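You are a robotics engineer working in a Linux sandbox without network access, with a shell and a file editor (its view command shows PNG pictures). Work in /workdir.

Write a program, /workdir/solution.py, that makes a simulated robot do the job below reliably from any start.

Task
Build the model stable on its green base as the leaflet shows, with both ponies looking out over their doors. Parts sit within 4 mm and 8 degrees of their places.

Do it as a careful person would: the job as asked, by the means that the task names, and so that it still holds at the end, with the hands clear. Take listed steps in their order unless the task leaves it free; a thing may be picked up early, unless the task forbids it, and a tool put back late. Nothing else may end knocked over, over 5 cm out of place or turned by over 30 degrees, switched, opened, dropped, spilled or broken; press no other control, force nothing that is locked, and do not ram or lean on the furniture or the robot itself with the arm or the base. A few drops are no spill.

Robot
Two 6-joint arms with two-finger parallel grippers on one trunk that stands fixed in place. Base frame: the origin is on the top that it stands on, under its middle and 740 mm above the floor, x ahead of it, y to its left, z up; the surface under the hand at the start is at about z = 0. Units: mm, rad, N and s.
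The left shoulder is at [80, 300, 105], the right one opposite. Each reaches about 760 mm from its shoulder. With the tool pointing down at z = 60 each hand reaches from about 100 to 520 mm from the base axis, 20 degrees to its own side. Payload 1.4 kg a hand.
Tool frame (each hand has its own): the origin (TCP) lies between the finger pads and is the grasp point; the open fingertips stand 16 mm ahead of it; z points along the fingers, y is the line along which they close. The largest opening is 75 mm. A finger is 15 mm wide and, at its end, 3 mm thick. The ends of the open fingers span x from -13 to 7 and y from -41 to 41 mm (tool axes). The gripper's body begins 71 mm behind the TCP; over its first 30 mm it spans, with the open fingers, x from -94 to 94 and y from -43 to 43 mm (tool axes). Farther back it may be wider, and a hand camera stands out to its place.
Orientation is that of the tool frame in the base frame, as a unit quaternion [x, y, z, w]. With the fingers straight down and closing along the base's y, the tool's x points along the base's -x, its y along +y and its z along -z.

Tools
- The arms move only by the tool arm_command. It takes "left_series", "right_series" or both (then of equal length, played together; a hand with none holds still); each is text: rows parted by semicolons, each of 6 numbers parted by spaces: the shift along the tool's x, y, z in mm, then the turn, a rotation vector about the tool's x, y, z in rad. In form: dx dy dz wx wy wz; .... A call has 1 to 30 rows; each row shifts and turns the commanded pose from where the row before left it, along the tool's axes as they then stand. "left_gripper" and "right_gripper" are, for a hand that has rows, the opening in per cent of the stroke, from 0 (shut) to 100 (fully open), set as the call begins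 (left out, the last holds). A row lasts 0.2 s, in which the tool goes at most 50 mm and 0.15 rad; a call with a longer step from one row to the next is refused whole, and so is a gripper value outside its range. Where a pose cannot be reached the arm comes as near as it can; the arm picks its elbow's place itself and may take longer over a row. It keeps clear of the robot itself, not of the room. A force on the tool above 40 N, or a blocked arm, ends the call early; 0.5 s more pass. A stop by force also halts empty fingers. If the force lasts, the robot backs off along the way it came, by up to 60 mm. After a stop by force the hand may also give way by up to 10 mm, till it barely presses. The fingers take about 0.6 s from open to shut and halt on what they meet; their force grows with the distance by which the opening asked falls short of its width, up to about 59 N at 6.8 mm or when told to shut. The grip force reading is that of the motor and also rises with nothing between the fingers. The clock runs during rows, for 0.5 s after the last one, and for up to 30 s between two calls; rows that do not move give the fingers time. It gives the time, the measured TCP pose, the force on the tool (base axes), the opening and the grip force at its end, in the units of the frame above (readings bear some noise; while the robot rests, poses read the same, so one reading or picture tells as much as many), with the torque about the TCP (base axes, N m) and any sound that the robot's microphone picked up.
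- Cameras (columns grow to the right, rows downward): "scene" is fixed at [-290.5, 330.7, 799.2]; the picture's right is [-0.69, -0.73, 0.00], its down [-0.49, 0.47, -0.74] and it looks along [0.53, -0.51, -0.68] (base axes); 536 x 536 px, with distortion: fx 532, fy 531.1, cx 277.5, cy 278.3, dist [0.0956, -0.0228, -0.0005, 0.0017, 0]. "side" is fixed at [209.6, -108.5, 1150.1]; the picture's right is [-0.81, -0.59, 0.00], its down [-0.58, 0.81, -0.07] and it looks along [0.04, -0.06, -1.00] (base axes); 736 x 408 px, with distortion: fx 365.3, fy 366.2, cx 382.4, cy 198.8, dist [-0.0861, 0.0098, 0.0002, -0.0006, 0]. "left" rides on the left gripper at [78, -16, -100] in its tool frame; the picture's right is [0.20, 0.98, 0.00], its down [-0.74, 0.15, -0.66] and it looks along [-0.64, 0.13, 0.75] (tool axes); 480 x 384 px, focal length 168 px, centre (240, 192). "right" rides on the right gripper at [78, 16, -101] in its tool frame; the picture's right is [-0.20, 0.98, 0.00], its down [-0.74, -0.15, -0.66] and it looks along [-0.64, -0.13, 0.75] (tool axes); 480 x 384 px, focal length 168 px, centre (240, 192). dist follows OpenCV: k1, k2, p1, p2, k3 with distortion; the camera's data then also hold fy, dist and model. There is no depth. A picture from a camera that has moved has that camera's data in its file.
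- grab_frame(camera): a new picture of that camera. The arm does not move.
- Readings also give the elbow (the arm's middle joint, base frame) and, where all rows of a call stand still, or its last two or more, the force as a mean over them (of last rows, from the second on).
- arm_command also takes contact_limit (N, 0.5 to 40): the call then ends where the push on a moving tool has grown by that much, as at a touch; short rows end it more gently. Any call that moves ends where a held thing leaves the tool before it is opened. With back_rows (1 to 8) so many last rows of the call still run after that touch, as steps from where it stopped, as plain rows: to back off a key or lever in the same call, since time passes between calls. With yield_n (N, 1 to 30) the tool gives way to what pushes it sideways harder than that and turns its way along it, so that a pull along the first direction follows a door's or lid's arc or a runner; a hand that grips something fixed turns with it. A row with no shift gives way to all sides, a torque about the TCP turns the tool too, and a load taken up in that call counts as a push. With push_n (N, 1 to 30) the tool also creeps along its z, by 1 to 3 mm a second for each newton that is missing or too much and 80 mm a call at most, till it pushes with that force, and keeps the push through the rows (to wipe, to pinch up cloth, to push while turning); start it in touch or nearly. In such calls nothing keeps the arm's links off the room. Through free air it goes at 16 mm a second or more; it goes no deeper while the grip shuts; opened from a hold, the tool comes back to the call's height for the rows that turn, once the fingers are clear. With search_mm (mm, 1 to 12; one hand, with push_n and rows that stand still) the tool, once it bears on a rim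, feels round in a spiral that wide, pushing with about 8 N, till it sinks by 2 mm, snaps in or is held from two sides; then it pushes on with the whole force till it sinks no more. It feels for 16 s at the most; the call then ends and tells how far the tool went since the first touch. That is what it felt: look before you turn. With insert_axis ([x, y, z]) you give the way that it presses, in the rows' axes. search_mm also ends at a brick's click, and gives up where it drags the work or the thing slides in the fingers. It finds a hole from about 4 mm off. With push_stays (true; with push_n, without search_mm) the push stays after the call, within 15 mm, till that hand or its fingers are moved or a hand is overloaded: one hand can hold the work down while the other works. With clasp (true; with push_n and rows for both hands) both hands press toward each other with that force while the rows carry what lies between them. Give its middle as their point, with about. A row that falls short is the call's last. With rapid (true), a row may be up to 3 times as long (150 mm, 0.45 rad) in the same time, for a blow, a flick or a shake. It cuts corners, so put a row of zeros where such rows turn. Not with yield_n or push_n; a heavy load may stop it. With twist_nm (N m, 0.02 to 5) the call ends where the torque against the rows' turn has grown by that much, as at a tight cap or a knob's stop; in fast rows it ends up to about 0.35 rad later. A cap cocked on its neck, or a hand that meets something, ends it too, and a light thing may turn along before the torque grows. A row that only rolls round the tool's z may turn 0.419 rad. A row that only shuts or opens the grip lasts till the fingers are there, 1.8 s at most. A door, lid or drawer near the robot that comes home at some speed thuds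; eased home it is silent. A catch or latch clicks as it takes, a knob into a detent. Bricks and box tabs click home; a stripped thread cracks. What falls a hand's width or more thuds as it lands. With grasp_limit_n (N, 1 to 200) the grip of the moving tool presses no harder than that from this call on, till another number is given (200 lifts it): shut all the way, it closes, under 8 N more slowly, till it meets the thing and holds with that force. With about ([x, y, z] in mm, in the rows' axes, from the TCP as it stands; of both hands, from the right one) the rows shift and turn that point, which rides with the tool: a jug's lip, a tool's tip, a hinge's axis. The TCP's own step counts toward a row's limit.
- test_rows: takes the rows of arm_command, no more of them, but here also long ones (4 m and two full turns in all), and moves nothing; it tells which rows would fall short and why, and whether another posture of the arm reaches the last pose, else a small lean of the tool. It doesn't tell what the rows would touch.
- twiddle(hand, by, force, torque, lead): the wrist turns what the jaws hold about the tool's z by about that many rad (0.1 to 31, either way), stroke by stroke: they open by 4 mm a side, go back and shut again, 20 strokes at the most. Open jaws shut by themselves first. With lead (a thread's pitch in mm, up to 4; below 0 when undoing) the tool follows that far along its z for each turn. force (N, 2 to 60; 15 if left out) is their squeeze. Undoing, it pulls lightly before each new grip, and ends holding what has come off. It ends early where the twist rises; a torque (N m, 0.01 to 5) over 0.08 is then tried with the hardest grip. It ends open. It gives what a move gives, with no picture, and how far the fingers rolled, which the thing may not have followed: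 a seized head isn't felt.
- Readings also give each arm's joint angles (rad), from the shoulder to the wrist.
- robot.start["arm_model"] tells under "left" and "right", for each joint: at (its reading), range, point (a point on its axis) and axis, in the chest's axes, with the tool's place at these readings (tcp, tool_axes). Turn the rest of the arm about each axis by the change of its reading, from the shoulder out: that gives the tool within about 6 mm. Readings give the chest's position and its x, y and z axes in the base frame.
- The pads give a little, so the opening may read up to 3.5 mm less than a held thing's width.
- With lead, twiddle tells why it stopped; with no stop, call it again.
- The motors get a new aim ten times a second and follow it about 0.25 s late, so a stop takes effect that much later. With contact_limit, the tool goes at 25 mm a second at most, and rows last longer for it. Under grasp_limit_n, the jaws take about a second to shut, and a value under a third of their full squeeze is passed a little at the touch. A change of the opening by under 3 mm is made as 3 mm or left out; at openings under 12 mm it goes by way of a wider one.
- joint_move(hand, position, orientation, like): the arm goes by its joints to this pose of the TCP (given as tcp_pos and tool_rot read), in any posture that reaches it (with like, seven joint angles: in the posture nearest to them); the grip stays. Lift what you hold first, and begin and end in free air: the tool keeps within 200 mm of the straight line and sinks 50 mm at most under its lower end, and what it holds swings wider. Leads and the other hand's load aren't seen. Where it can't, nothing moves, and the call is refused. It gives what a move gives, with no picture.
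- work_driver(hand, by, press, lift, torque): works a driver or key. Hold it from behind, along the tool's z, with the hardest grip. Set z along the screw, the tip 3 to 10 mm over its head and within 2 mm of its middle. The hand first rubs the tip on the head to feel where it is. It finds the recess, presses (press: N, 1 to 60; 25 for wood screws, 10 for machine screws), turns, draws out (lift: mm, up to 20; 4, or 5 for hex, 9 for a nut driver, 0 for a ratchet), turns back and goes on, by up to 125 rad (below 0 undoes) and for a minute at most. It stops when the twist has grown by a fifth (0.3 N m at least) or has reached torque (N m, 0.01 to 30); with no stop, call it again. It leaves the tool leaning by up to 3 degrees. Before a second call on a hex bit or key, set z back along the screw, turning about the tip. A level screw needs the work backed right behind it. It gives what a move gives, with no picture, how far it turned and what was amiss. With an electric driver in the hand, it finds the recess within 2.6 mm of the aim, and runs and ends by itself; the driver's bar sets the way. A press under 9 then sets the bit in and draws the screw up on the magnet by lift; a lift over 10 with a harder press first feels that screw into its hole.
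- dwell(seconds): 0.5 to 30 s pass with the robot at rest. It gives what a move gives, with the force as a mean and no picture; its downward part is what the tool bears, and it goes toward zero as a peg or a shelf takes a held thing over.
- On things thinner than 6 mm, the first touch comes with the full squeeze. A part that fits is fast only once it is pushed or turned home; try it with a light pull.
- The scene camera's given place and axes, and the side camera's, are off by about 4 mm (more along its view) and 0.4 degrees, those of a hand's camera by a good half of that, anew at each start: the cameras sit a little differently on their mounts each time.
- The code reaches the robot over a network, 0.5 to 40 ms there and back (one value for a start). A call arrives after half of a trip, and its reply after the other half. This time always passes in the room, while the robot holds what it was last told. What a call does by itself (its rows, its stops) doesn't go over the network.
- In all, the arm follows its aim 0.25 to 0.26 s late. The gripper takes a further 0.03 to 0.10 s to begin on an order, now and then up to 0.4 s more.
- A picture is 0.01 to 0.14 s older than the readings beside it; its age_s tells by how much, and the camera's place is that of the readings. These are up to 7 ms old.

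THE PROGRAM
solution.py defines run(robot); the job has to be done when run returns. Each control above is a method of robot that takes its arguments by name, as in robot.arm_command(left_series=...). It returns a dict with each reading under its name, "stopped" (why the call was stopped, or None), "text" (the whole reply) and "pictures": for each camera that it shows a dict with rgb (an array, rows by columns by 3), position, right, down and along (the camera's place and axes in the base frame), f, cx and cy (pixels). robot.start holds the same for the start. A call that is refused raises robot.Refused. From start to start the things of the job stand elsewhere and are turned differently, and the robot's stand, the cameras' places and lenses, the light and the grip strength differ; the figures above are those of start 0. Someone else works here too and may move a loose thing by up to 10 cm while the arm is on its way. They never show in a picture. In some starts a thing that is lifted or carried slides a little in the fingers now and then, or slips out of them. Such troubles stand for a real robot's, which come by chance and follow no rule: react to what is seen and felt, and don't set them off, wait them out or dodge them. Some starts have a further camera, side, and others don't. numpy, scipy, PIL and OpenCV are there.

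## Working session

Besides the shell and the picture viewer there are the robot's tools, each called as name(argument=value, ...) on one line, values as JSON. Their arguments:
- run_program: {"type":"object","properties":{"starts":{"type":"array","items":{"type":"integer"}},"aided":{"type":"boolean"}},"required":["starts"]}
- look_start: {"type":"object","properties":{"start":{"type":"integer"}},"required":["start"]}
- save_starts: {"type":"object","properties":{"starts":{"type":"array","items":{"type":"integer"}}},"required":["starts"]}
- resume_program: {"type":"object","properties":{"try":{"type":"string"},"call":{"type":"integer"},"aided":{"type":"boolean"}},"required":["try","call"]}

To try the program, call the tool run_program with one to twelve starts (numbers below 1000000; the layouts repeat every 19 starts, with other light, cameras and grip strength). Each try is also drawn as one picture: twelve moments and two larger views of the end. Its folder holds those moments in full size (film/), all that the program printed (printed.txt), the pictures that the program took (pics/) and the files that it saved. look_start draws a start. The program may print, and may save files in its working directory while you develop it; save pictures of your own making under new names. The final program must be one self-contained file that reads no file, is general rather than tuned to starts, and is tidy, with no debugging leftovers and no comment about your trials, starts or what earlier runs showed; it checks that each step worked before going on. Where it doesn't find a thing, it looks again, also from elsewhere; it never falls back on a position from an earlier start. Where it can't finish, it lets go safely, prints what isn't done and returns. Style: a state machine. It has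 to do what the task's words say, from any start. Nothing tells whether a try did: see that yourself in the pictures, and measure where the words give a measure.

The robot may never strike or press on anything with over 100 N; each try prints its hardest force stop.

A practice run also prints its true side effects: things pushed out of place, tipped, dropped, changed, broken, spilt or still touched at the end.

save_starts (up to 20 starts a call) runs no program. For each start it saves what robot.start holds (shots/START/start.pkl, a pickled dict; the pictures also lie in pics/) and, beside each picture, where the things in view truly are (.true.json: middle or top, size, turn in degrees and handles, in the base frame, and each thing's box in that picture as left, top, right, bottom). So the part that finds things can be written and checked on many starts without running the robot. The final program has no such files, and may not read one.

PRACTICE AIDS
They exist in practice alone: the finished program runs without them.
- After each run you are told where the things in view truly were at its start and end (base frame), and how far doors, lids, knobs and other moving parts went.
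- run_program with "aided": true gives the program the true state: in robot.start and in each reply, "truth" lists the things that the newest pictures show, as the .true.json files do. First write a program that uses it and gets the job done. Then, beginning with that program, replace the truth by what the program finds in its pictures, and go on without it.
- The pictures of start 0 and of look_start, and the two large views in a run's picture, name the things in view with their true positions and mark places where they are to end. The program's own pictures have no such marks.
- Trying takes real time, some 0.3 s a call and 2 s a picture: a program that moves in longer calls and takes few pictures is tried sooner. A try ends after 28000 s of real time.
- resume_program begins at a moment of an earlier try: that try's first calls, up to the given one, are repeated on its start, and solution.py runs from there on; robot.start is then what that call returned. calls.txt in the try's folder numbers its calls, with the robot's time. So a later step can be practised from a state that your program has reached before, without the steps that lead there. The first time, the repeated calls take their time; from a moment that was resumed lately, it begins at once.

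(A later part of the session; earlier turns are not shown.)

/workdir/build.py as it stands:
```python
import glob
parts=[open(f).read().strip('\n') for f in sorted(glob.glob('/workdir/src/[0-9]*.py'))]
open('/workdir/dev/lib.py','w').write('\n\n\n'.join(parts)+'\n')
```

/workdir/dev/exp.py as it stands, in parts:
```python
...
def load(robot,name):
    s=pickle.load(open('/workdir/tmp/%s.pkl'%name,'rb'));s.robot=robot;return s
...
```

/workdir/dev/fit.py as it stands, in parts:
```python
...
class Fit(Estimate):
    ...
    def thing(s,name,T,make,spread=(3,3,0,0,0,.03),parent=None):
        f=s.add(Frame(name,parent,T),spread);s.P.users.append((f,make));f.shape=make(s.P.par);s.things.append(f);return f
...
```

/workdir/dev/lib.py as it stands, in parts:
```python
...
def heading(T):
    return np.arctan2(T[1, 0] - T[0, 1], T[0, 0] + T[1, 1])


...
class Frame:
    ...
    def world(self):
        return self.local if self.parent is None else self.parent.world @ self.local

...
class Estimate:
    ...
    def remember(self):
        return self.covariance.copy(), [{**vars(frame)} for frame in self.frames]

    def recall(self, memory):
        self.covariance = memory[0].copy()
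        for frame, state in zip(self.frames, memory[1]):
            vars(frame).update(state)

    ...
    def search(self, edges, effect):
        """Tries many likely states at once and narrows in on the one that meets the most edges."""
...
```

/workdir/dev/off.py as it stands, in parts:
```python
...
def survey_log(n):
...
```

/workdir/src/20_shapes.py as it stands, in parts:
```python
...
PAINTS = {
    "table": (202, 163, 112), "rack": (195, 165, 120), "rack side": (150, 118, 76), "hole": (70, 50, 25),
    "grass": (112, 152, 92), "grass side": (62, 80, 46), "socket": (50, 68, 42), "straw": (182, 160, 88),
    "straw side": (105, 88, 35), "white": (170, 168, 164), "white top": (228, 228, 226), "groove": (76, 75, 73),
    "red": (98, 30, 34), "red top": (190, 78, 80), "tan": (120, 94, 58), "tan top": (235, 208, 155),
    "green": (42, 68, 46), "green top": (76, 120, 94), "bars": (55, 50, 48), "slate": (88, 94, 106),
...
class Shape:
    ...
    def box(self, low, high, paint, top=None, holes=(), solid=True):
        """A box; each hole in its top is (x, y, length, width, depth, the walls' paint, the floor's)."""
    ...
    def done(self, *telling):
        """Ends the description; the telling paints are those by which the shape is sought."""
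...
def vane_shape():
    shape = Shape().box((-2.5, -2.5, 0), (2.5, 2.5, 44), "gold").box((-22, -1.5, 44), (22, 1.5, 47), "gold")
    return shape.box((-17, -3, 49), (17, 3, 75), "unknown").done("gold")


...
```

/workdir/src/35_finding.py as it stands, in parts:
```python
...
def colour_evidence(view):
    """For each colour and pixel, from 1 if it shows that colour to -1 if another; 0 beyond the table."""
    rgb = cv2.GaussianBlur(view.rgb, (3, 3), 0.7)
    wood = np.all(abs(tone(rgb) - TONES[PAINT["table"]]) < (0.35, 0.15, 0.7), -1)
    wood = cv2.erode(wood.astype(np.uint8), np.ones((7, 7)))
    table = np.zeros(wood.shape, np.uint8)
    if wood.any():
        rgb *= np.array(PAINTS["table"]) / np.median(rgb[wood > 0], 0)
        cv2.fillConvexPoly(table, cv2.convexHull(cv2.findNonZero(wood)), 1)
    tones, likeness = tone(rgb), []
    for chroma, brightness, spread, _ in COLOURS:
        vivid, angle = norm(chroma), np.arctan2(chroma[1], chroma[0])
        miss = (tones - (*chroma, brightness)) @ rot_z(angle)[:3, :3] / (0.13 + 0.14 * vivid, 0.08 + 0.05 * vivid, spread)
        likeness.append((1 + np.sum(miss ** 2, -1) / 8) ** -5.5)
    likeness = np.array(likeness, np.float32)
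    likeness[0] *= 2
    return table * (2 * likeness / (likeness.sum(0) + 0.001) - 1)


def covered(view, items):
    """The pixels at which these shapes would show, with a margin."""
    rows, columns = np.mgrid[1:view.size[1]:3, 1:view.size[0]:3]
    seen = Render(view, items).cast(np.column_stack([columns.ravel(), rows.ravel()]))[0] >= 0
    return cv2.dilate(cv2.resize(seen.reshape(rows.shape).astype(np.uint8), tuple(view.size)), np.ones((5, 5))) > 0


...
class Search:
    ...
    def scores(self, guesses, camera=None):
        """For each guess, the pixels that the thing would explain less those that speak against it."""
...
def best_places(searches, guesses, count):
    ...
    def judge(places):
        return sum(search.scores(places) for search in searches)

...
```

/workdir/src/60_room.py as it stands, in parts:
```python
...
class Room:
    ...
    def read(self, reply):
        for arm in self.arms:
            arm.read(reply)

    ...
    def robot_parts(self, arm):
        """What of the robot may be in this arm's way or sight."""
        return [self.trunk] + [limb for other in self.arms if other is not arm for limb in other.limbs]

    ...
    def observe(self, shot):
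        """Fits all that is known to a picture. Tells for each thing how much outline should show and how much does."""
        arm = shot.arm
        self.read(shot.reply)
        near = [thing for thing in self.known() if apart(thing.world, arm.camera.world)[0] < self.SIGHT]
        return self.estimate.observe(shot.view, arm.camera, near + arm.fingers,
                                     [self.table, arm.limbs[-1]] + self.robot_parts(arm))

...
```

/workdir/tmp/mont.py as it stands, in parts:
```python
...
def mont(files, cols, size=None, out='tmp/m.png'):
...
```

```bash
cd /workdir; cat src/40_space.py src/50_arm.py src/60_room.py
```

```text
# ---------------------------------------------------------------- free space

def beads(a, b, radius, count):
    """Balls (x, y, z, radius) along a line."""
    return np.column_stack([np.linspace(a, b, count), np.full(count, radius)])


def camera_mount(side):
    sign = SIDES[side]
    axes = np.array([(0.203 * sign, 0.979, 0), (-0.738, 0.153 * sign, -0.657), (-0.643, 0.133 * sign, 0.754)]).T
    return pose(Rotation.from_matrix(axes).as_matrix(), (78, -16 * sign, -100.5))


def finger_balls():
    """Balls that fill the finger on the side of +y, with its pad at y = 0."""
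    balls = []
    for z in (14.5, 9, 3, -4, -12, -21, -31, -42, -54):
        front, back, inner, outer = (np.interp(-z, -FINGER[:, 0], FINGER[:, k]) for k in range(1, 5))
        radius = (outer - inner) / 2
        ends = (front + 1 - radius, inner + radius, z), (back + min(radius, 4), inner + radius, z)
        balls.append(beads(*ends, radius, 2 + int((front - back) / (4 * radius + 2))))
    return np.vstack(balls + [beads((-2, 15, -66), (-80, 15, -66), 12, 5)])


def gripper_balls(side):
    """Balls that fill the gripper's body and the camera, in the tool's frame."""
    lens = camera_mount(side)[:3, 3] + (7, 0, -8)
    rails = [beads((x, -36, -86), (x, 36, -86), 15, 5) for x in (-5, -30, -55, -80)]
    return np.vstack(rails + [beads((-44, 0, -115), (-44, 0, -175), 38, 3), beads((-10, 0, -135), lens, 10, 7),
                              [(*lens, 21)]])


FINGER_BALLS = finger_balls()
GRIPPER_BALLS = {side: gripper_balls(side) for side in SIDES}
LINK_BALLS = {1: beads((0, 0, 130), (0, 0, UPPER_ARM), 45, 4), 2: beads((-60, 0, 50), FOREARM, 42, 5),
              3: beads((0, 0, WRIST), (-65, 0, WRIST), 40, 3)}


def outline_balls(shape):
    """Points on the edges of a shape's solids."""
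    points = []
    for T, half in shape.solids:
        for k, signs in itertools.product(range(3), itertools.product((-1, 1), repeat=2)):
            ends = np.array([np.insert(signs, k, end) for end in (-1, 1)]) * half
            points.append(beads(*apply(T, ends), 0, 2 + int(half[k] / 7)))
    return np.vstack(points)


def moved_balls(T, balls):
    return np.column_stack([apply(T, balls[:, :3]), balls[:, 3]])


def hand_balls(side, opening):
    finger = FINGER_BALLS + (0, opening / 2, 0, 0)
    return np.vstack([finger, finger * (1, -1, 1, 1), GRIPPER_BALLS[side]])


def arm_balls(side, q, hand):
    """The balls of an arm in this posture; hand holds those that ride with the tool."""
    frames = links(side, q)
    return np.vstack([moved_balls(frames[6], hand)] + [moved_balls(frames[k], LINK_BALLS[k]) for k in LINK_BALLS])


TABLE_SOLID = shift(z=-500), (3000, 3000, 500)
LIMBS = {1: ((-42, -42, 0), (42, 42, UPPER_ARM + 42)), 2: ((-100, -42, 0), (0, 42, FOREARM[2] + 40)),
         3: ((-95, -40, 0), (40, 40, WRIST + 40)), 6: ((-100, -50, -190), (18, 50, -64))}


def trunk_shape():
    """The robot's mast with its foot, and the shoulders on their plates."""
    shape = Shape().box((-46, -46, 0), (46, 46, 75), "unknown").box((-30, -25, 75), (25, 25, 650), "unknown")
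    for side in SIDES:
        x, y, z = shoulder(side)
        shape.box((x - 40, y - 40, 0), (x + 40, y + 40, z), "unknown")
        shape.box((x - 40, y - 100, 0), (x + 40, y + 100, 5), "unknown")
    return shape.done()


class Space:
    """Boxes to keep clear of."""

    def __init__(self, solids):
        backs = np.array([inverse(T) for T, _ in solids], np.float32)
        self.turns = backs[:, :3, :3].transpose(1, 0, 2).reshape(-1, 3)
        self.shifts = backs[:, :3, 3].T[:, :, None]
        self.halves = np.array([half for _, half in solids], np.float32).T[:, :, None]

    def gaps(self, balls):
        """How far each ball is from the nearest box."""
        local = (self.turns @ balls[:, :3].T.astype(np.float32)).reshape(3, -1, len(balls)) + self.shifts
        beyond = abs(local) - self.halves
        outside = np.sqrt(np.sum(np.maximum(beyond, 0) ** 2, 0)) + np.minimum(beyond.max(0), 0)
        return outside.min(0) - balls[:, 3]

    def gap(self, balls):
        return float(self.gaps(balls).min())


JOINT_REACH = np.array([500.0, 500.0, 450.0, 340.0, 280.0, 130.0])


def joint_distance(a, b):
    return norm((a - b) * JOINT_REACH, axis=-1)


def find_way(start, goal, gap, random, margin=25.0):
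    """Postures that lead from start to goal with gap(q) above a margin, which may narrow near the ends; or None."""
    ends = [(q, min(margin, gap(q) - 2)) for q in (start, goal)]

    def spare(q):
        return gap(q) - min([margin] + [least + 0.08 * joint_distance(q, end) for end, least in ends])

    def advance(a, b):
        """The farthest posture toward b that can be reached from a, and whether that is b."""
        length, gone, reached = joint_distance(a, b), 0.0, a
        while True:
            q = a + (b - a) * min(gone / max(length, 1e-9), 1)
            room = spare(q)
            if room < 0:
                return reached, False
            if gone >= length:
                return b, True
            reached, gone = q, gone + max(6.0, 0.8 * room)

    def grow(tree, target):
        nearest = min(tree, key=lambda way: joint_distance(way[-1], target))
        reached, arrived = advance(nearest[-1], target)
        if arrived or joint_distance(reached, nearest[-1]) > 10:
            tree.append(nearest + [reached])
        return arrived

    def shorten(way):
        for _ in range(25 * (len(way) > 2)):
            i, j = sorted(random.choice(len(way) - 1, 2, replace=False))
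            a, b = (way[k] + (way[k + 1] - way[k]) * random.random() for k in (i, j))
            if advance(a, b)[1]:
                way = way[:i + 1] + [a, b] + way[j + 1:]
        return way

    if advance(start, goal)[1]:
        return [start, goal]
    trees = [[start]], [[goal]]
    for turn in range(400):
        mine, other = trees[turn % 2], trees[1 - turn % 2]
        middle = start + (goal - start) * random.random() + np.array([0, -0.15, -0.15, 0, 0, 0])
        target = np.clip(middle + random.normal(size=6) * min(0.15 + turn / 300, 0.7), JOINT_LOW + 0.05, JOINT_HIGH - 0.05)
        grow(mine, target)
        if grow(other, mine[-1][-1]):
            return shorten(trees[0][-1] + trees[1][-1][-2::-1])
    return None
# ---------------------------------------------------------------- driving an arm

class Trouble(Exception):
    """A step did not work out."""


FULL_OPENING = 75.0


def read_pose(reply, side):
    return pose(Rotation.from_quat(reply[side + "_tool_rot"]).as_matrix(), reply[side + "_tcp_pos"])


def read_angles(reply, side):
    angles, sign = reply[side + "_joint angles"], -SIDES[side]
    return np.array([sign * angles[0], angles[1], angles[3], angles[4], sign * (angles[5] - np.pi / 2), sign * angles[6]])


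class Arm:
    """One arm with its gripper and camera. Goals are true poses; it allows for the readings' errors and for friction."""
    STICK = 0.002

    def __init__(self, room, side, reply):
        self.room, self.side, estimate = room, side, room.estimate
        self.tool = estimate.add(Tool(side), Tool.SPREAD)
        self.camera = estimate.add(Frame("camera", self.tool, camera_mount(side)), (2, 2, 3, 0.005, 0.005, 0.005))
        self.fingers = [estimate.add(Frame("finger", self.tool, np.eye(4), finger_shape(sign)), np.zeros(6))
                        for sign in (1, -1)]
        self.limbs = [Frame("limb", None, np.eye(4), Shape().box(*box, "unknown").done()) for box in LIMBS.values()]
        self.friction, self.bias = np.array([5.0, 7.0, 6.0, 9.0, 9.0, 8.0]) * 1e-3, np.zeros(6)
        self.commanded, self.command = read_pose(reply, side), read_angles(reply, side)
        self.opening, self.held = FULL_OPENING, None
        self.read(reply)

    def read(self, reply):
        self.room.estimate.joints_read(self.tool, read_angles(reply, self.side))
        self.opening = reply[self.side + "_opening"]
        width = self.opening if self.held is None else max(self.opening, self.held.width)
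        for finger, sign in zip(self.fingers, (1, -1)):
            finger.local = shift(y=sign * width / 2)
        frames = links(self.side, self.posture)
        for limb, k in zip(self.limbs, LIMBS):
            limb.local = frames[k]

    @property
    def posture(self):
        return self.tool.true_angles(self.tool.angles)

    def balls(self, loaded=True):
        """The balls that ride with the tool."""
        balls = hand_balls(self.side, self.opening)
        if self.held is not None and loaded:
            balls = np.vstack([balls, moved_balls(self.held.local, outline_balls(self.held.shape))])
        return balls

    def send(self, commands, **options):
        """Commands these joint angles, one row each (more where a step is too long)."""
        poses = [forward(self.side, q) for q in commands]
        poses = [T for A, B in zip([self.commanded] + poses, poses) for T in line(A, B, 48, 0.145)]
        for first in range(0, len(poses), 30):
            batch = poses[first:first + 30]
            rows = [untwist(inverse(A) @ B) for A, B in zip([self.commanded] + batch, batch)]
            series = ";".join(" ".join(f"{value:.6f}" for value in row) for row in rows)
            reply = self.room.call("arm_command", **{self.side + "_series": series}, **options)
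            self.commanded = batch[-1]
            if reply["stopped"] or "out of reach" in reply["text"]:
                self.commanded, self.command = read_pose(reply, self.side), self.tool.angles
                return reply
        self.command = commands[-1]
        return reply

    def follow(self, postures, free=True, **options):
        """Moves through these true postures, leading each joint by its friction. Free moves teach that friction."""
        reached, command = self.tool.angles.copy(), self.command.copy()
        direction, commands = np.zeros(6), []
        for posture in postures:
            goal = self.tool.read_angles(posture)
            moves = abs(goal - reached) > self.STICK
            direction[moves], reached[moves] = np.sign(goal - reached)[moves], goal[moves]
            command = np.where(direction == 0, command, reached + self.bias + direction * self.friction)
            commands.append(np.clip(command, JOINT_LOW + 0.005, JOINT_HIGH - 0.005))
        reply = self.send(commands, **options)
        if free and not reply["stopped"]:
            short = np.clip(reached - self.tool.angles, -0.012, 0.012) * abs(direction)
            self.bias = np.clip(self.bias + 0.35 * short, -0.03, 0.03)
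            self.friction = np.clip(self.friction + 0.12 * short * direction, 0.002, 0.025)
        return reply

    def postures(self, poses):
        postures = [solve(self.side, T) for T in poses]
        if any(q is None for q in postures):
            raise Trouble(f"the {self.side} hand cannot reach that")
        return postures

    def slide(self, *goals, step=12.0, **options):
        """Moves in straight lines through these poses, by this many mm a row."""
        poses = [T for A, B in itertools.pairwise([self.tool.world, *goals]) for T in line(A, B, step, step / 200)]
        return self.follow(self.postures(poses), **options)

    def travel(self, goal):
        """Moves to a pose by a way that keeps clear of everything."""
        space, hand = self.room.space(self, self.held), self.balls()
        way = None
        for margin in (30.0, 20.0, 12.0):
            way = way or find_way(self.posture, self.postures([goal])[0],
                                  lambda q: space.gap(arm_balls(self.side, q, hand)), self.room.estimate.random, margin)
        if way is None:
            raise Trouble(f"the {self.side} hand finds no way")
        lengths = np.r_[0, np.cumsum(joint_distance(np.array(way[1:]), np.array(way[:-1])) + 1e-6)]
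        gone, postures = 0.0, []
        while gone < lengths[-1]:
            q = np.array([np.interp(gone, lengths, column) for column in np.transpose(way)])
            postures.append(q)
            gone += np.clip(min(0.7 * space.gap(arm_balls(self.side, q, hand)), 10 + 0.6 * gone,
                                10 + 0.4 * (lengths[-1] - gone)), 8, 45)
        self.follow(postures[1:] + [way[-1]])

    def grip(self, width, **options):
        """Sets the fingers to this opening, or shuts them."""
        return self.send([self.command] * 3, **{self.side + "_gripper": 100 * width / FULL_OPENING}, **options)

    def look(self):
        """Takes a picture and fits all that is known to it."""
        return self.room.observe(self.room.shoot(self))
# ---------------------------------------------------------------- the room

class Thing(Frame):
    """A thing of the job; width is its size between the fingers."""

    def __init__(self, name, shape, width=0.0, parent=None, local=np.eye(4)):
        super().__init__(name, parent, local, shape)
        self.width = width


class Shot:
    """A picture with the readings of its moment."""

    def __init__(self, arm, view, reply):
        self.arm, self.view, self.reply = arm, view, reply

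    def evidence(self):
        return colour_evidence(self.view)


class Room:
    """The robot, the kit and what is known of where they are."""
    ON_TABLE = np.array([1, 1, 0, 0, 0, 0.012])
    SIGHT = 650.0

    def __init__(self, robot):
        self.robot, self.reply, self.estimate = robot, robot.start, Estimate()
        self.arms = [Arm(self, side, robot.start) for side in SIDES]
        self.table = Frame("table", None, np.eye(4), Shape().box((-100, -1500, -20), (700, 1500, 0), "table").done())
        self.trunk = Frame("trunk", None, np.eye(4), trunk_shape())
        self.base, self.leaflet = Thing("base", base_shape()), Thing("leaflet", leaflet_shape())
        self.post_rack, self.panel_rack = Thing("post rack", post_rack_shape()), Thing("panel rack", panel_rack_shape())
        self.roof, self.trough = Thing("roof", roof_shape(), 2 * CUPOLA_HALF), Thing("trough", trough_shape(), 22)
        self.ponies = [Thing(colour + " pony", pony_shape(colour + " coat"), 17) for colour in ("brown", "grey")]
        self.posts = [Thing("post", post_shape(), 18, self.post_rack, shift(x, 0, RACK_FLOOR)) for x in POST_HOLES]
        self.vane = Thing("vane", vane_shape(), 5, self.post_rack, flat(VANE_HOLE, 0, np.pi / 2, RACK_FLOOR))
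        kinds = [("wall", wall_shape())] * 4 + [("divider", divider_shape())] + [("door", door_shape())] * 2
        self.panels = [Thing(*kind, 5, self.panel_rack, shift(0, y, RACK_FLOOR)) for kind, y in zip(kinds, PANEL_SLOTS)]
        self.loose = [self.base, self.leaflet, self.panel_rack, self.post_rack, self.roof, self.trough, *self.ponies]
        self.things = self.loose + self.posts + [self.vane] + self.panels
        for thing in self.things:
            self.estimate.add(thing, np.zeros(6) if thing in self.loose else (0.4, 0.4, 0, 0.005, 0.001, 0.005))
        self.lost = set(self.loose)

    def call(self, control, **arguments):
        reply = getattr(self.robot, control)(**arguments)
        if control != "grab_frame":
            self.reply = reply
            self.read(reply)
        return reply

    def read(self, reply):
        for arm in self.arms:
            arm.read(reply)

    def known(self):
        return [thing for thing in self.things if self.lost.isdisjoint(thing.chain())]

    def family(self, thing):
        """A thing with all that stands on it."""
        return [other for other in self.things if thing in other.chain()]

    def robot_parts(self, arm):
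        """What of the robot may be in this arm's way or sight."""
        return [self.trunk] + [limb for other in self.arms if other is not arm for limb in other.limbs]

    def space(self, arm, *without):
        frames = [thing for thing in self.known() if thing not in without] + self.robot_parts(arm)
        return Space([TABLE_SOLID] + [(frame.world @ T, half) for frame in frames for T, half in frame.shape.solids])

    def shoot(self, arm):
        return Shot(arm, View(self.call("grab_frame", camera=arm.side)["pictures"][arm.side]), self.reply)

    def observe(self, shot):
        """Fits all that is known to a picture. Tells for each thing how much outline should show and how much does."""
        arm = shot.arm
        self.read(shot.reply)
        near = [thing for thing in self.known() if apart(thing.world, arm.camera.world)[0] < self.SIGHT]
        return self.estimate.observe(shot.view, arm.camera, near + arm.fingers,
                                     [self.table, arm.limbs[-1]] + self.robot_parts(arm))

    def searches(self, thing, shots):
        """A search for a lost thing, with all that stands on it, in each picture."""
        random, searches = self.estimate.random, {}
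        looks = Looks([(member.shape, inverse(thing.world) @ member.world) for member in self.family(thing)],
                      shots[0].view, random)
        for shot in shots:
            self.read(shot.reply)
            arm, back = shot.arm, inverse(shot.arm.camera.world)
            known = self.known() + arm.fingers + [arm.limbs[-1]] + self.robot_parts(arm)
            unexplained = ~covered(shot.view, [(frame.shape, back @ frame.world) for frame in known])
            searches[shot] = Search(shot.view, arm.camera.world, shot.evidence * unexplained, looks, random)
        return searches

    def try_place(self, thing, place, searches):
        """Fits a thing to its best pictures from a first guess. Tells how well they bear it out, and what is then known."""
        before, outline, colour = self.estimate.remember(), np.zeros(2), 0.0
        self.estimate.put(thing, None, flat(*place), 10 * self.ON_TABLE)
        scores = {shot: search.scores(place[None])[0] for shot, search in searches.items()}
        for shot in sorted(scores, key=scores.get, reverse=True)[:3]:
            if scores[shot] > 0.1 * max(scores.values()):
                support = self.observe(shot)
                outline += np.sum([support.get(member, (0, 0)) for member in self.family(thing)], 0)
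        for shot, search in searches.items():
            self.read(shot.reply)
            colour += search.scores(np.array([[*thing.world[:2, 3], heading(thing.world)]]), shot.arm.camera.world)[0]
        after = self.estimate.remember()
        merit = max(outline[1] / (outline[0] + 10) - 0.25, 0) * max(colour, 0)
        self.note(thing, colour, flat(*place), max(scores, key=scores.get), *outline, merit)
        self.estimate.recall(before)
        return merit, after

    def find(self, thing, shots):
        """Seeks a lost thing in these pictures by its colours, and takes the place at which its outline fits best."""
        searches = self.searches(thing, shots)
        guesses = np.vstack([best_places([search], search.guesses(2000), 3) for search in searches.values()])[:, 1:]
        places = best_places(list(searches.values()), np.vstack([guesses, guesses + (0, 0, np.pi)]), 6)
        places = places[places[:, 0] > 0.3 * places[:, 0].max(initial=0), 1:]
        self.lost.remove(thing)
        trials = [self.try_place(thing, place, searches) for place in [*places[:4], *(places[:1] + (0, 0, np.pi))]]
        merit, memory = max(trials, key=lambda trial: trial[0], default=(0, None))
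        if merit > 0:
            self.estimate.recall(memory)
        else:
            self.lost.add(thing)
        self.read(self.reply)
        return merit > 0
```

```bash
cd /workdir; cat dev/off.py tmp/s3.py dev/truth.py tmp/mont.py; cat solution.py
```

```text
# offline helpers on the survey logs
import sys,glob,pickle,time,os
os.environ.setdefault('OPENBLAS_NUM_THREADS','1')
sys.path.insert(0,'/workdir/dev');sys.path.insert(0,'/workdir/tmp')
from lib import *
from truth import truth
from mont import mont
np.set_printoptions(precision=1,suppress=True,linewidth=170)
ALL=[n for n in range(19) if n!=15]
def down(p,yaw,tilt): return shift(*p)@rot_z(yaw)@rot_y(np.pi-tilt)
def d6(T): return untwist(T)*[1,1,1,1/DEG,1/DEG,1/DEG]
def xyh(T): return np.r_[T[:2,3],heading(T)/DEG]
def fake(start,h,q,op):
    r=dict(start);s=-SIDES[h]
    r[h+'_joint angles']=[s*q[0],q[1],0,q[2],q[3],s*q[4]+np.pi/2,s*q[5]];r[h+'_opening']=op;return r
class Rb: pass
def survey_log(n):
    L=pickle.load(open(glob.glob('/workdir/runs/01[345]_start%d/survey.pkl'%n)[0],'rb'))
    st=pickle.load(open('/workdir/shots/%d/start.pkl'%n,'rb'));st={k:v for k,v in st.items() if k!='pictures'};out=[];r=st
    if n==7: L=[L[i] for i in (0,1,2,3,6,7,8,9,10,11,12,15,16,17)]
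    rb=Rb();rb.start=st;R=Room(rb)
    for i,(h,q,op,p) in enumerate(L):
        if i==7: r=fake(r,'left',solve('left',shift(60,300)@rot_z(60*DEG)@down((200,0,200),0,15*DEG)),30)
        r=fake(r,h,q,op);out.append(Shot(R.arms[h=='right'],View(p),r));out[-1].i=i
    R.reply=fake(r,'right',solve('right',shift(60,-300)@rot_z(-60*DEG)@down((200,0,200),0,15*DEG)),30)
    return R,out
def overlay(R,shot,sc=2,crop=None,label='',allpts=False):
    arm,view=shot.arm,shot.view;R.read(shot.reply)
    edges=R.estimate.expected_edges(view,arm.camera,R.known()+arm.fingers,[R.table,arm.limbs[-1]]+R.robot_parts(arm))
    im=cv2.resize(view.rgb[...,::-1].astype('u1'),None,fx=sc,fy=sc,interpolation=cv2.INTER_CUBIC)
    P=lambda uv:tuple(np.round(((uv+.5)*sc-.5)*8).astype(int).tolist())
    if len(edges.item):
        edges.scan(2);off,q=edges.locate(np.zeros(len(edges.item)),1.5)
        for uv,o,g in zip(view.project(edges.points),off,q):
            cv2.circle(im,P(uv),6,(255,0,255) if abs(o)<1 and g>.25 else (255,255,0),-1,cv2.LINE_AA,3)
    for f in (allpts or []):
        E=apply(inverse(arm.camera.world)@f.world,f.shape.edges)
        for a,b in E[(E[:,:,2]>10).all(1)]: cv2.line(im,P(view.project(a)),P(view.project(b)),(0,0,255),1,cv2.LINE_AA,3)
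    x,y,w,h=crop or (0,0,480,270);im=im[int(y*sc):int((y+h)*sc),int(x*sc):int((x+w)*sc)].copy();cv2.putText(im,str(label),(5,20),0,.7,(0,0,255),2);return im
import sys;sys.path.insert(0,'/workdir/dev')
from off import *
V=len(sys.argv)>2
Room.note=lambda s,t,score,T,shot,e,f,m: V and print('   ',t.name,shot.i,int(score),xyh(T),xyh(t.world),e,f,int(m))
for n in (ALL if sys.argv[1]=='all' else map(int,sys.argv[1].split(','))):
    R,S=survey_log(n);T=truth(n);t0=time.time();out=[]
    for t in R.loose:
        ok=R.find(t,S)
        if t in (R.base,R.post_rack):
            for s in S: R.observe(s)
    for s in S: R.observe(s)
    for t in R.loose:
        if t in R.lost: out.append(t.name+' LOST')
        elif t.name in T:
            e=xyh(inverse(T[t.name])@t.world)
            if norm(e[:2])>12 or abs(e[2])>4: out.append('%s %s'%(t.name,e))
    print(n,'%.0fs'%(time.time()-t0),out,[xyh(t.world).round().astype(int).tolist() for t in (R.leaflet,R.roof,R.trough)],flush=True)
    R.read(R.reply);R.robot=None;pickle.dump(R,open('tmp/room%d.pkl'%n,'wb'))
    if V: mont([overlay(R,S[i],1.3,label=i,allpts=[R.trunk]+R.ponies) for i in (0,5,6,7,8,9,11,12,13)],3)
# layout: base, first post, last post, divider, brown, grey
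T={0:((253,-212,2),(440,147),(454,-92),(238,28,-9),(75,-598,6),(120,-403,29)),
1:((279,-263,-160),(427,248),(396,10),(264,31,-9),(240,-471,30),(290,-578,31)),
2:((320,210,-176),(436,710),(418,471),(245,523,12),(119,-109,-122),(112,44,35)),
3:((360,-158,177),(474,296),(431,60),(232,126,-16),(321,-427,-6),(193,-544,-74)),
4:((282,-316,13),(377,129),(373,-111),(234,-63,22),(128,-533,-57),(189,-669,-105)),
5:((269,246,-89),(487,667),(427,435),(243,551,32.5),(163,67,176),(342,3,-166)),
6:((291,-253,-89),(407,237),(447,0),(251,24,-3),(190,-448,-78),(301,-583,142)),
7:((412,-298,-92),(370,211),(352,-28),(200,-75,23),(249,-415,-117),(217,-259,-43)),
8:((279,204,-86),(328,670),(343,430),(205,471,13),(333,-12,-135),(83,105,176)),
9:((321,-255,178),(363,157),(461,-62),(170,-25,12),(150,-437,101),(225,-553,-62)),
10:((332,-263,88),(479,190),(410,-40),(271,37,7),(208,-491,-25),(349,-654,37)),
11:((306,-240,-179),(473,195),(467,-45),(284,66,8),(494,-263,90),(201,-511,173)),
12:((271,-263,11),(449,172),(433,-67),(256,-4,19),(475,-288,3),(271,-548,-122)),
13:((314,-250,-98),(445,211),(431,-28),(294,6,1),(291,-513,-81),(109,-469,-79)),
14:((349,221,-170),(402,660),(411,420),(264,541,22),(173,-130,126),(158,-22,-179)),
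16:((353,-239,-180),(397,190),(436,-47),(256,2,-9),(221,-482,-89),(162,-343,91)),
17:((309,169,-170),(405,681),(430,442),(208,475,17),(170,-11,-12),(102,85,-83)),
18:((292,186,179),(313,700),(356,464),(152,486,21),(138,-6,146),(140,-212,-120))}
from lib import *
def truth(n):
    b,p0,p1,d,br,gr=T[n%19];F=lambda v:flat(v[0],v[1],v[2]*DEG);p0,p1=np.array(p0),np.array(p1)
    return {'base':F(b),'post rack':flat(*(p0+p1)/2,np.arctan2(*(p1-p0)[::-1])),'panel rack':F(d)@shift(0,39),'brown pony':F(br)@shift(-6),'grey pony':F(gr)@shift(-6)}
import cv2, numpy as np, sys, os
def mont(files, cols, size=None, out='tmp/m.png'):
    ims=[]
    for f in files:
        im=cv2.imread(f) if isinstance(f,str) else f
        if im is None: im=np.zeros((10,10,3),np.uint8)
        if size:
            s=min(size[0]/im.shape[1], size[1]/im.shape[0])
            im=cv2.resize(im,None,fx=s,fy=s,interpolation=cv2.INTER_AREA if s<1 else cv2.INTER_CUBIC)
        ims.append(im)
    W=max(i.shape[1] for i in ims);H=max(i.shape[0] for i in ims)
    rows=(len(ims)+cols-1)//cols
    M=np.zeros((rows*H,cols*W,3),np.uint8)
    for k,i in enumerate(ims):
        r,c=divmod(k,cols); M[r*H:r*H+i.shape[0],c*W:c*W+i.shape[1]]=i
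    cv2.imwrite(out,M)
import sys; sys.path.insert(0,'/workdir/dev')
from exp import *
def run(robot):
    R=Room(robot,0);log=[]
    for h,A in R.arms.items():
        s=SIDES[h];y0=A.posture[0]
        P=lambda r,z,t,y:pose(p=shoulder(h)*[1,1,0])@rot_z(y)@down((r,0,z),0,t*DEG)
        r0=norm((A.tool.world[:3,3]-shoulder(h))[:2])
        A.slide(P(r0,180,15,y0),P(200,185,9,y0),step=20)
        A.grip(30)
        for (r,z,t),ys in (((200,185,9),(-45,-5,35,72)),((220,268,28),(60,10,-40))):
            for y in ys:
                q=solve(h,P(r,z,t,y*s*DEG));q0=A.posture;n=int(abs(q-q0).max()/.12)+1
                A.follow([q0+(q-q0)*(k+1)/n for k in range(n)])
                p=robot.grab_frame(camera=h)['pictures'][h]
                log.append((h,A.tool.angles.copy(),A.opening,{k:p[k] for k in('rgb','f','cx','cy')}))
        q=solve(h,P(200,200,15,60*s*DEG));q0=A.posture;n=int(abs(q-q0).max()/.12)+1
        A.follow([q0+(q-q0)*(k+1)/n for k in range(n)])
    pickle.dump(log,open('survey.pkl','wb'))
```

View /workdir/start0/pics/000_scene.png

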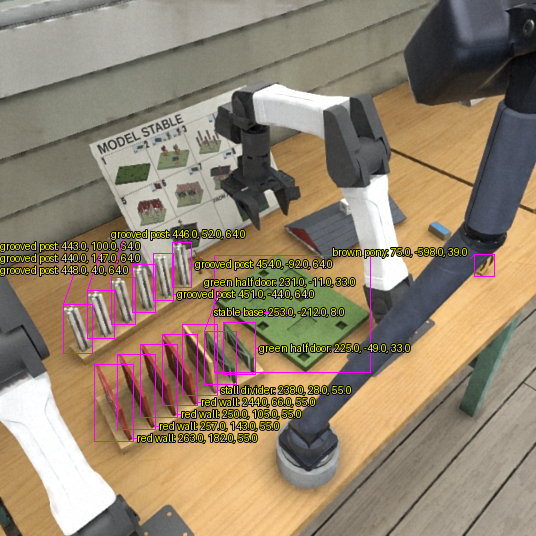

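View /workdir/start0/pics/000_side.png

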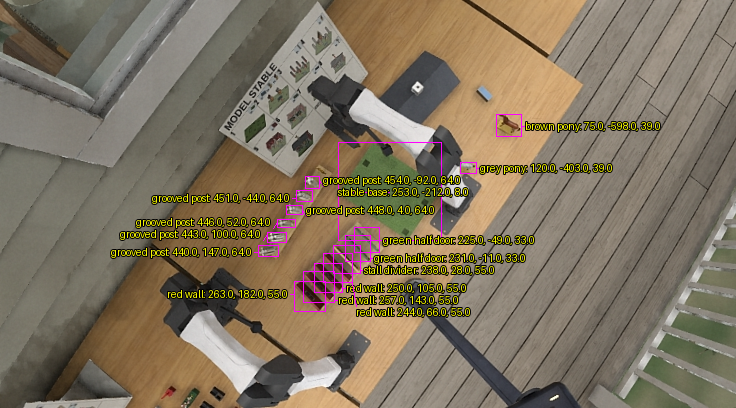

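```bash
cd /workdir; cat tmp/s4.py; cat > tmp/v1.py <<'E'
import sys;sys.path.insert(0,'/workdir/dev')
from off import *
R,S=survey_log(int(sys.argv[1]))
mont([s.view.rgb[:300,:,::-1].astype('u1') for s in S],4,size=(400,250))
E
python tmp/v1.py 5
```

```text
import sys;sys.path.insert(0,'/workdir/dev')
from off import *
ims=[];pal=np.array([(90,130,170),(0,200,0),(0,0,255),(60,40,40),(255,255,255),(255,150,0),(0,255,255),(0,140,255),(0,50,110)])
for n,i in ((3,13),(3,8),(6,12),(11,12),(17,0),(2,6)):
    R,S=survey_log(n);s=S[i];E=s.evidence[:,:250]
    ims.append(s.view.rgb[:250,:,::-1].astype('u1'));ims.append(np.where(E.max(0)[...,None]>0,pal[E.argmax(0)],(255,0,255)*(E.min(0)[...,None]<0)).astype('u1'))
mont(ims,4)
```

View /workdir/tmp/m.png

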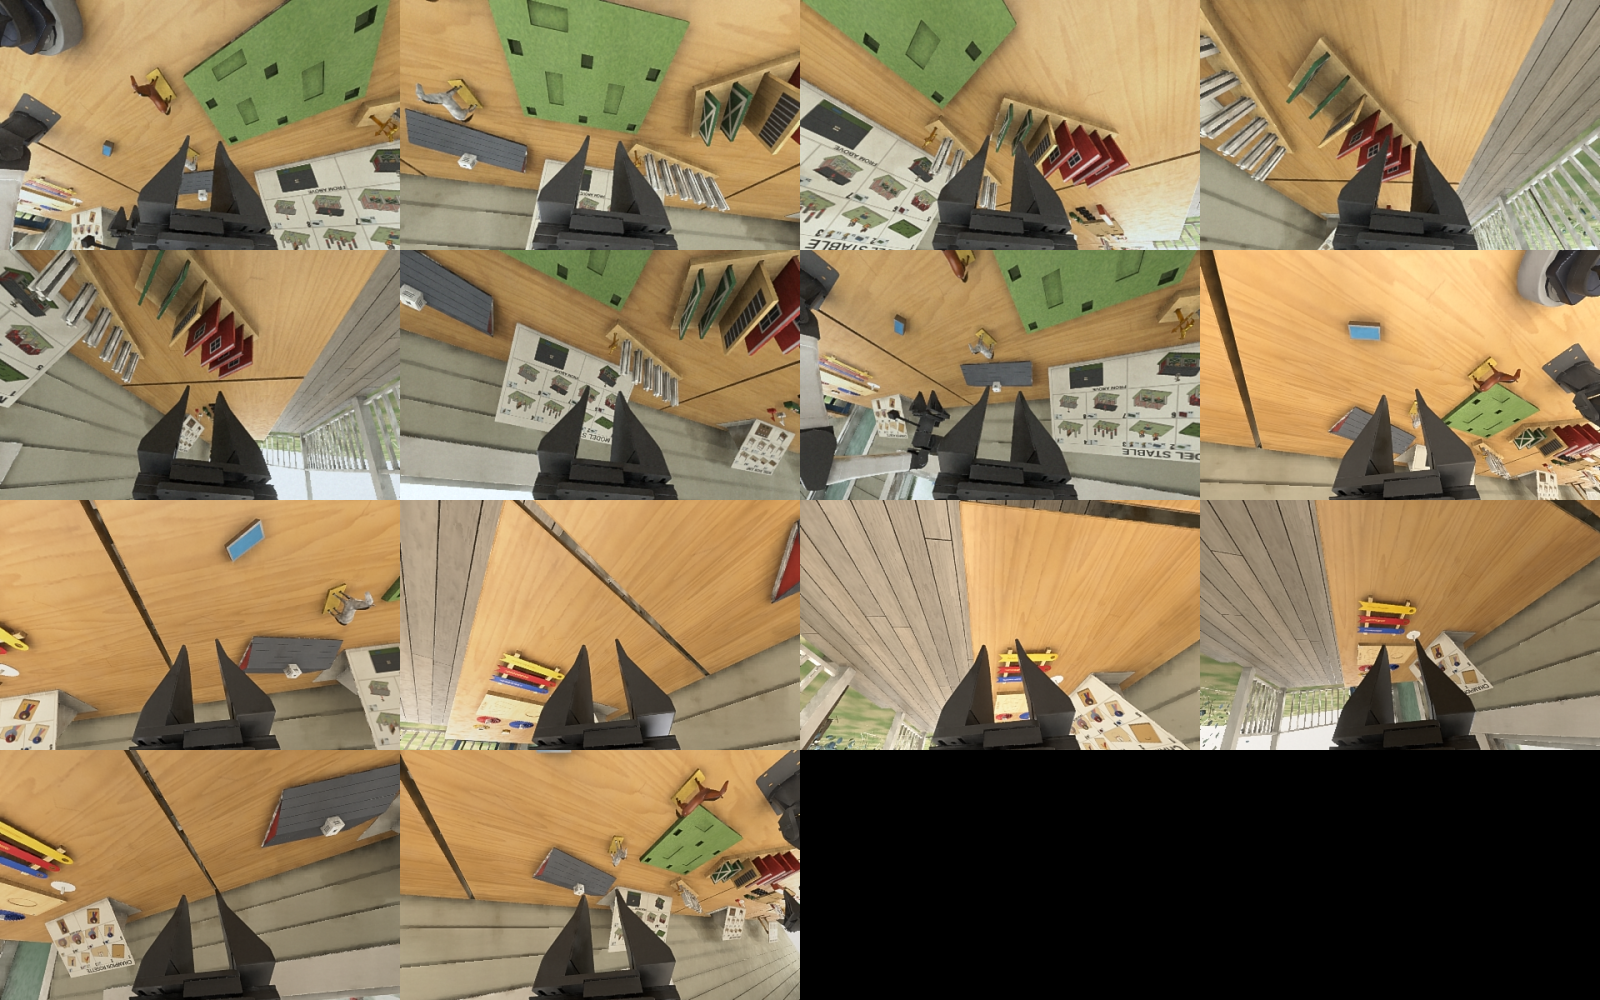

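```bash
cd /workdir; python - <<'E'
import re
p='src/35_finding.py';s=open(p).read()
s=s.replace('''    wood = cv2.erode(wood.astype(np.uint8), np.ones((7, 7)))
    table = np.zeros(wood.shape, np.uint8)
    if wood.any():
        rgb *= np.array(PAINTS["table"]) / np.median(rgb[wood > 0], 0)
        cv2.fillConvexPoly(table, cv2.convexHull(cv2.findNonZero(wood)), 1)
''','''    _, patches = cv2.connectedComponents(cv2.erode(wood.astype(np.uint8), np.ones((7, 7))))
    wood = (patches > 0) & (np.bincount(patches.ravel())[patches] > 1500)
    if wood.any():
        rgb *= np.array(PAINTS["table"]) / np.median(rgb[wood], 0)
''')
s=s.replace('''    return table * (2 * likeness / (likeness.sum(0) + 0.001) - 1)
''','''    evidence = 2 * likeness / (likeness.sum(0) + 0.001) - 1
    return np.array([0.5 * (plane + cv2.dilate(plane, np.ones((3, 3)))) for plane in evidence])
''')
s=s.replace("to -1 if another; 0 beyond the table.","to -1 if it shows another.")
s=s.replace('''def covered(view, items):''','''def over_table(view, camera):
    """The pixels that look at the table."""
    rays = view.rays(np.dstack(np.meshgrid(*map(np.arange, view.size)))) @ camera[:3, :3].T
    ahead = camera[0, 3] - camera[2, 3] * rays[..., 0] / np.minimum(rays[..., 2], -1e-6)
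    return (rays[..., 2] < 0) & (ahead > -20) & (ahead < 800)


def covered(view, items):''')
s=s.replace("return sum(search.scores(places) for search in searches)","return sum(np.maximum(search.scores(places), 0) for search in searches)")
open(p,'w').write(s)
p='src/60_room.py';s=open(p).read()
s=s.replace('''            unexplained = ~covered(shot.view, [(frame.shape, back @ frame.world) for frame in known])
''','''            unexplained = over_table(shot.view, arm.camera.world)
            unexplained &= ~covered(shot.view, [(frame.shape, back @ frame.world) for frame in known])
''')
s=s.replace('''        return self.estimate.observe(shot.view, arm.camera, near + arm.fingers,
                                     [self.table, arm.limbs[-1]] + self.robot_parts(arm))
''','''        before = self.estimate.remember()
        support = self.estimate.observe(shot.view, arm.camera, near + arm.fingers,
                                        [self.table, arm.limbs[-1]] + self.robot_parts(arm))
        expected, found = np.sum([(0, 0)] + [support[thing] for thing in near], 0)
        shot.fitted = found > 20 + 0.4 * expected
        if not shot.fitted:
            self.estimate.recall(before)
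        return support
''')
s=s.replace("self.arm, self.view, self.reply = arm, view, reply","self.arm, self.view, self.reply, self.fitted = arm, view, reply, False")
s=s.replace("colour += search.scores(np.array([[*thing.world[:2, 3], heading(thing.world)]]), shot.arm.camera.world)[0]","colour += max(search.scores(np.array([[*thing.world[:2, 3], heading(thing.world)]]), shot.arm.camera.world)[0], 0)")
s=s.replace("* max(colour, 0)","* colour")
s=s.replace("self.loose = [self.base, self.leaflet, self.panel_rack, self.post_rack, self.roof, self.trough, *self.ponies]","self.loose = [self.base, self.panel_rack, self.roof, self.leaflet, self.post_rack, self.trough, *self.ponies]")
open(p,'w').write(s)
p='src/20_shapes.py';s=open(p).read()
s=s.replace('shape.box((-17, -3, 49), (17, 3, 75), "unknown").done("gold")','shape.box((-15, -2, 49), (15, 2, 72), "gold").done("gold")')
open(p,'w').write(s)
p='tmp/s3.py';s=open(p).read()
s=s.replace("(R.base,R.post_rack)","(R.panel_rack,R.post_rack)")
s=s.replace("    print(n,","    print(n,''.join('.x'[not s.fitted] for s in S),")
open(p,'w').write(s)
E
python build.py; (python tmp/s3.py 0,1,2,3,4,5,6,7,8 > tmp/o1.txt & python tmp/s3.py 9,10,11,12,13,14,16,17,18 > tmp/o2.txt; wait); cat tmp/o1.txt tmp/o2.txt
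```

```text
0 ..xxx......... 22s ['leaflet LOST'] [[0, 0, 0], [377, -508, 84], [203, -651, 170]]
1 ...xx......... 19s ['leaflet LOST'] [[0, 0, 0], [503, -610, 70], [87, -507, 73]]
2 ..........xx.. 17s ['leaflet LOST', 'post rack LOST', 'grey pony [   1.1   -2.6 -179.1]'] [[0, 0, 0], [360, -58, -91], [156, -222, 141]]
3 ...xx......... 20s ['leaflet LOST', 'post rack [95.1  1.8  0. ]', 'grey pony [-279.9  392.8  166.1]'] [[0, 0, 0], [565, -509, -31], [266, -527, -158]]
4 ..xxx......... 20s ['base [12.5  8.4  2.4]', 'leaflet LOST', 'post rack [-15.1  -2.    2.2]', 'brown pony [   6.1   18.  -177.9]', 'grey pony [-14.   23.1   2.9]'] [[0, 0, 0], [558, -590, 36], [278, -516, 80]]
5 ..........xx.. 17s ['panel rack [ 10.1 -12.6  -1.2]', 'leaflet LOST', 'post rack [ 6.4 16.8 -1. ]'] [[0, 0, 0], [520, -60, -107], [215, -200, -66]]
6 ...xx......... 23s ['leaflet LOST'] [[0, 0, 0], [532, -619, -60], [440, -345, 64]]
7 ...xx......... 24s ['base [  8.4 -16.1  -1.3]', 'leaflet LOST', 'brown pony [ 12.3 -14.3  -0.9]', 'grey pony [ -8.1 -11.8  -0.7]'] [[0, 0, 0], [365, -640, 1], [299, -509, -85]]
8 ..........xx.. 20s ['base [10.5  7.7 -2.6]', 'panel rack [ 20.9 -11.3  -2.8]', 'leaflet LOST', 'post rack [14.1 23.5 -2.5]'] [[0, 0, 0], [409, -176, 1], [113, -56, -165]]
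9 ..xxx.....x... 21s ['leaflet LOST', 'post rack [13.   5.3 -1.2]', 'grey pony [  9.3  -6.6 178.5]'] [[0, 0, 0], [415, -545, -86], [295, -739, 159]]
10 ...xx......... 20s ['leaflet LOST', 'brown pony [12.3  6.9  0.5]', 'grey pony [  16.8   -8.7 -177.9]'] [[0, 0, 0], [570, -626, 109], [103, -653, -103]]
11 ..xxx......... 20s ['leaflet LOST'] [[0, 0, 0], [451, -617, 35], [238, -652, 136]]
12 ..xxx......... 21s ['leaflet LOST'] [[0, 0, 0], [548, -626, -166], [293, -464, -103]]
13 ..xxx......... 20s ['base [13.7 -7.4 -2.1]', 'post rack [17.3  6.9 -2.7]', 'brown pony [  9.7 -21.7  -2. ]', 'grey pony [  0.4 -19.8 177.8]'] [[544, -203, 2], [524, -601, 136], [327, -659, -79]]
14 ..........xx.. 17s ['base [-10.2  10.1  -2.3]', 'panel rack [ 20.4 -12.5  -2.1]', 'leaflet LOST', 'post rack LOST'] [[0, 0, 0], [523, -167, -136], [276, 3, 1]]
16 ...xx......... 23s ['leaflet LOST'] [[0, 0, 0], [466, -616, 98], [170, -606, -9]]
17 ..........xx.. 19s ['leaflet LOST', 'post rack LOST', 'brown pony [   0.5    3.4 -178.4]', 'grey pony [  -0.2   -2.3 -179.6]'] [[0, 0, 0], [344, -167, -97], [46, -106, 17]]
18 ..........xx.. 21s ['leaflet LOST', 'grey pony [-542.8   13.4 -150.3]'] [[0, 0, 0], [390, -172, -178], [369, -3, -34]]
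```

```bash
cd /workdir; ls shots/4 shots/4/pics; python - <<'E'
import json,glob
for f in sorted(glob.glob('shots/4/pics/*scene*.true.json')):
    d=json.load(open(f));print(f,type(d));print(json.dumps(d)[:1200])
E
python - <<'E'
import pickle
for n in (0,4,8):
    s=pickle.load(open('/workdir/shots/%d/start.pkl'%n,'rb'));print(s['chest position'],s['chest axes'],[(k,v['position'],v['f']) for k,v in s['pictures'].items()])
print(s['arm_model']['left'])
E
```

```text
shots/4:
pics
start.pkl

shots/4/pics:
000_left.json
000_left.png
000_left.true.json
000_right.json
000_right.png
000_right.true.json
000_scene.json
000_scene.png
000_scene.true.json
000_side.json
000_side.png
000_side.true.json
shots/4/pics/000_scene.true.json <class 'dict'>
{"time_s": 0.0, "things": [{"name": "stable base", "centre": [282.0, -316.0, 8.0], "size": [260.0, 194.0, 16.0], "yaw": 13.0, "tilt": 0, "foot_top_z": [0.0, 16.0], "box": [226, 231, 368, 371]}, {"name": "grooved post", "centre": [377.0, 129.0, 64.0], "size": [18.0, 18.0, 117.0], "yaw": -91.0, "tilt": 0, "foot_top_z": [5.0, 122.0], "box": [54, 373, 88, 417]}, {"name": "grooved post", "centre": [376.0, 81.0, 64.0], "size": [18.0, 18.0, 117.0], "yaw": -91.0, "tilt": 0, "foot_top_z": [5.0, 122.0], "box": [82, 354, 112, 399]}, {"name": "grooved post", "centre": [375.0, 33.0, 64.0], "size": [18.0, 18.0, 117.0], "yaw": -91.0, "tilt": 0, "foot_top_z": [5.0, 122.0], "box": [109, 337, 136, 381]}, {"name": "grooved post", "centre": [375.0, -15.0, 64.0], "size": [18.0, 18.0, 117.0], "yaw": -91.0, "tilt": 0, "foot_top_z": [5.0, 122.0], "box": [134, 319, 160, 364]}, {"name": "grooved post", "centre": [374.0, -63.0, 64.0], "size": [18.0, 18.0, 117.0], "yaw": -91.0, "tilt": 0, "foot_top_z": [5.0, 122.0], "box": [159, 303, 182, 348]}, {"name": "grooved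 post", "centre": [373.0, -111.0, 64.0], "size": [18.0, 18.0, 117.0], "yaw": -91.0, "tilt": 0, "foot_top_z": [5.0, 122.0], "box": [183, 287, 203, 333
[-0.1, -0.1, 105.0] [[1.0, 0.0, 0.0], [0.0, 1.0, 0.0], [0.0, 0.0, 1.0]] [('scene', array([-290.5,  330.7,  799.2]), 532.0), ('right', array([ 320.5, -280.8,  225.8]), 167.6), ('left', array([322.2, 279.2, 226.3]), 167.6), ('side', array([ 209.6, -108.5, 1150.1]), 365.3)]
[0.0, 0.0, 105.0] [[1.0, 0.0, 0.0], [0.0, 1.0, 0.0], [0.0, 0.0, 1.0]] [('scene', array([-196. ,  213.5, 1049.3]), 670.9), ('right', array([ 320.1, -280.4,  227.3]), 167.6), ('left', array([322.8, 279.7, 218.1]), 167.6), ('side', array([ -236.4, -1141.3,   440.7]), 517.8)]
[-0.2, -0.1, 105.0] [[1.0, 0.0, 0.0], [0.0, 1.0, 0.0], [0.0, 0.0, 1.0]] [('scene', array([  29.4, -355.6,  987.9]), 581.2), ('right', array([ 321.8, -281.9,  222.7]), 167.6), ('left', array([ 11. , 626.3, 218.9]), 167.6), ('side', array([ 391.1,  533.9, 1107.2]), 486.5)]
{'at': [-1.36363, 0.28274, 0.0, 1.51826, 1.29748, 1.56294, -1.35979], 'range': [[-2.58309, 3.01942], [-1.53589, 2.05949], [0.0, 0.0], [0.03491, 3.05433], [-1.53589, 1.53589], [0.03491, 3.10669], [-2.05949, 2.05949]], 'point': [[60.0, 300.0, -40.9], [64.1, 319.6, 0.0], [64.1, 319.6, 0.0], [79.3, 391.6, 253.6], [131.2, 638.5, 256.1], [139.9, 680.2, 183.8], [132.4, 643.0, 146.9]], 'axis': [[0.0, 0.0, -1.0], [-0.9786, 0.2058, 0.0], [0.0, 0.0, 0.0], [-0.9786, 0.2058, 0.0], [-0.9786, 0.2058, 0.0], [0.2056, 0.9777, 0.0431], [-0.0165, -0.0405, 0.999]], 'slides': [False, False, False, False, False, False, False], 'tcp': [90.6, 648.2, 15.3], 'tool_axes': [[-0.9999, -0.0032, -0.0167], [-0.0039, 0.9992, 0.0405], [0.0165, 0.0405, -0.999]]}
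```

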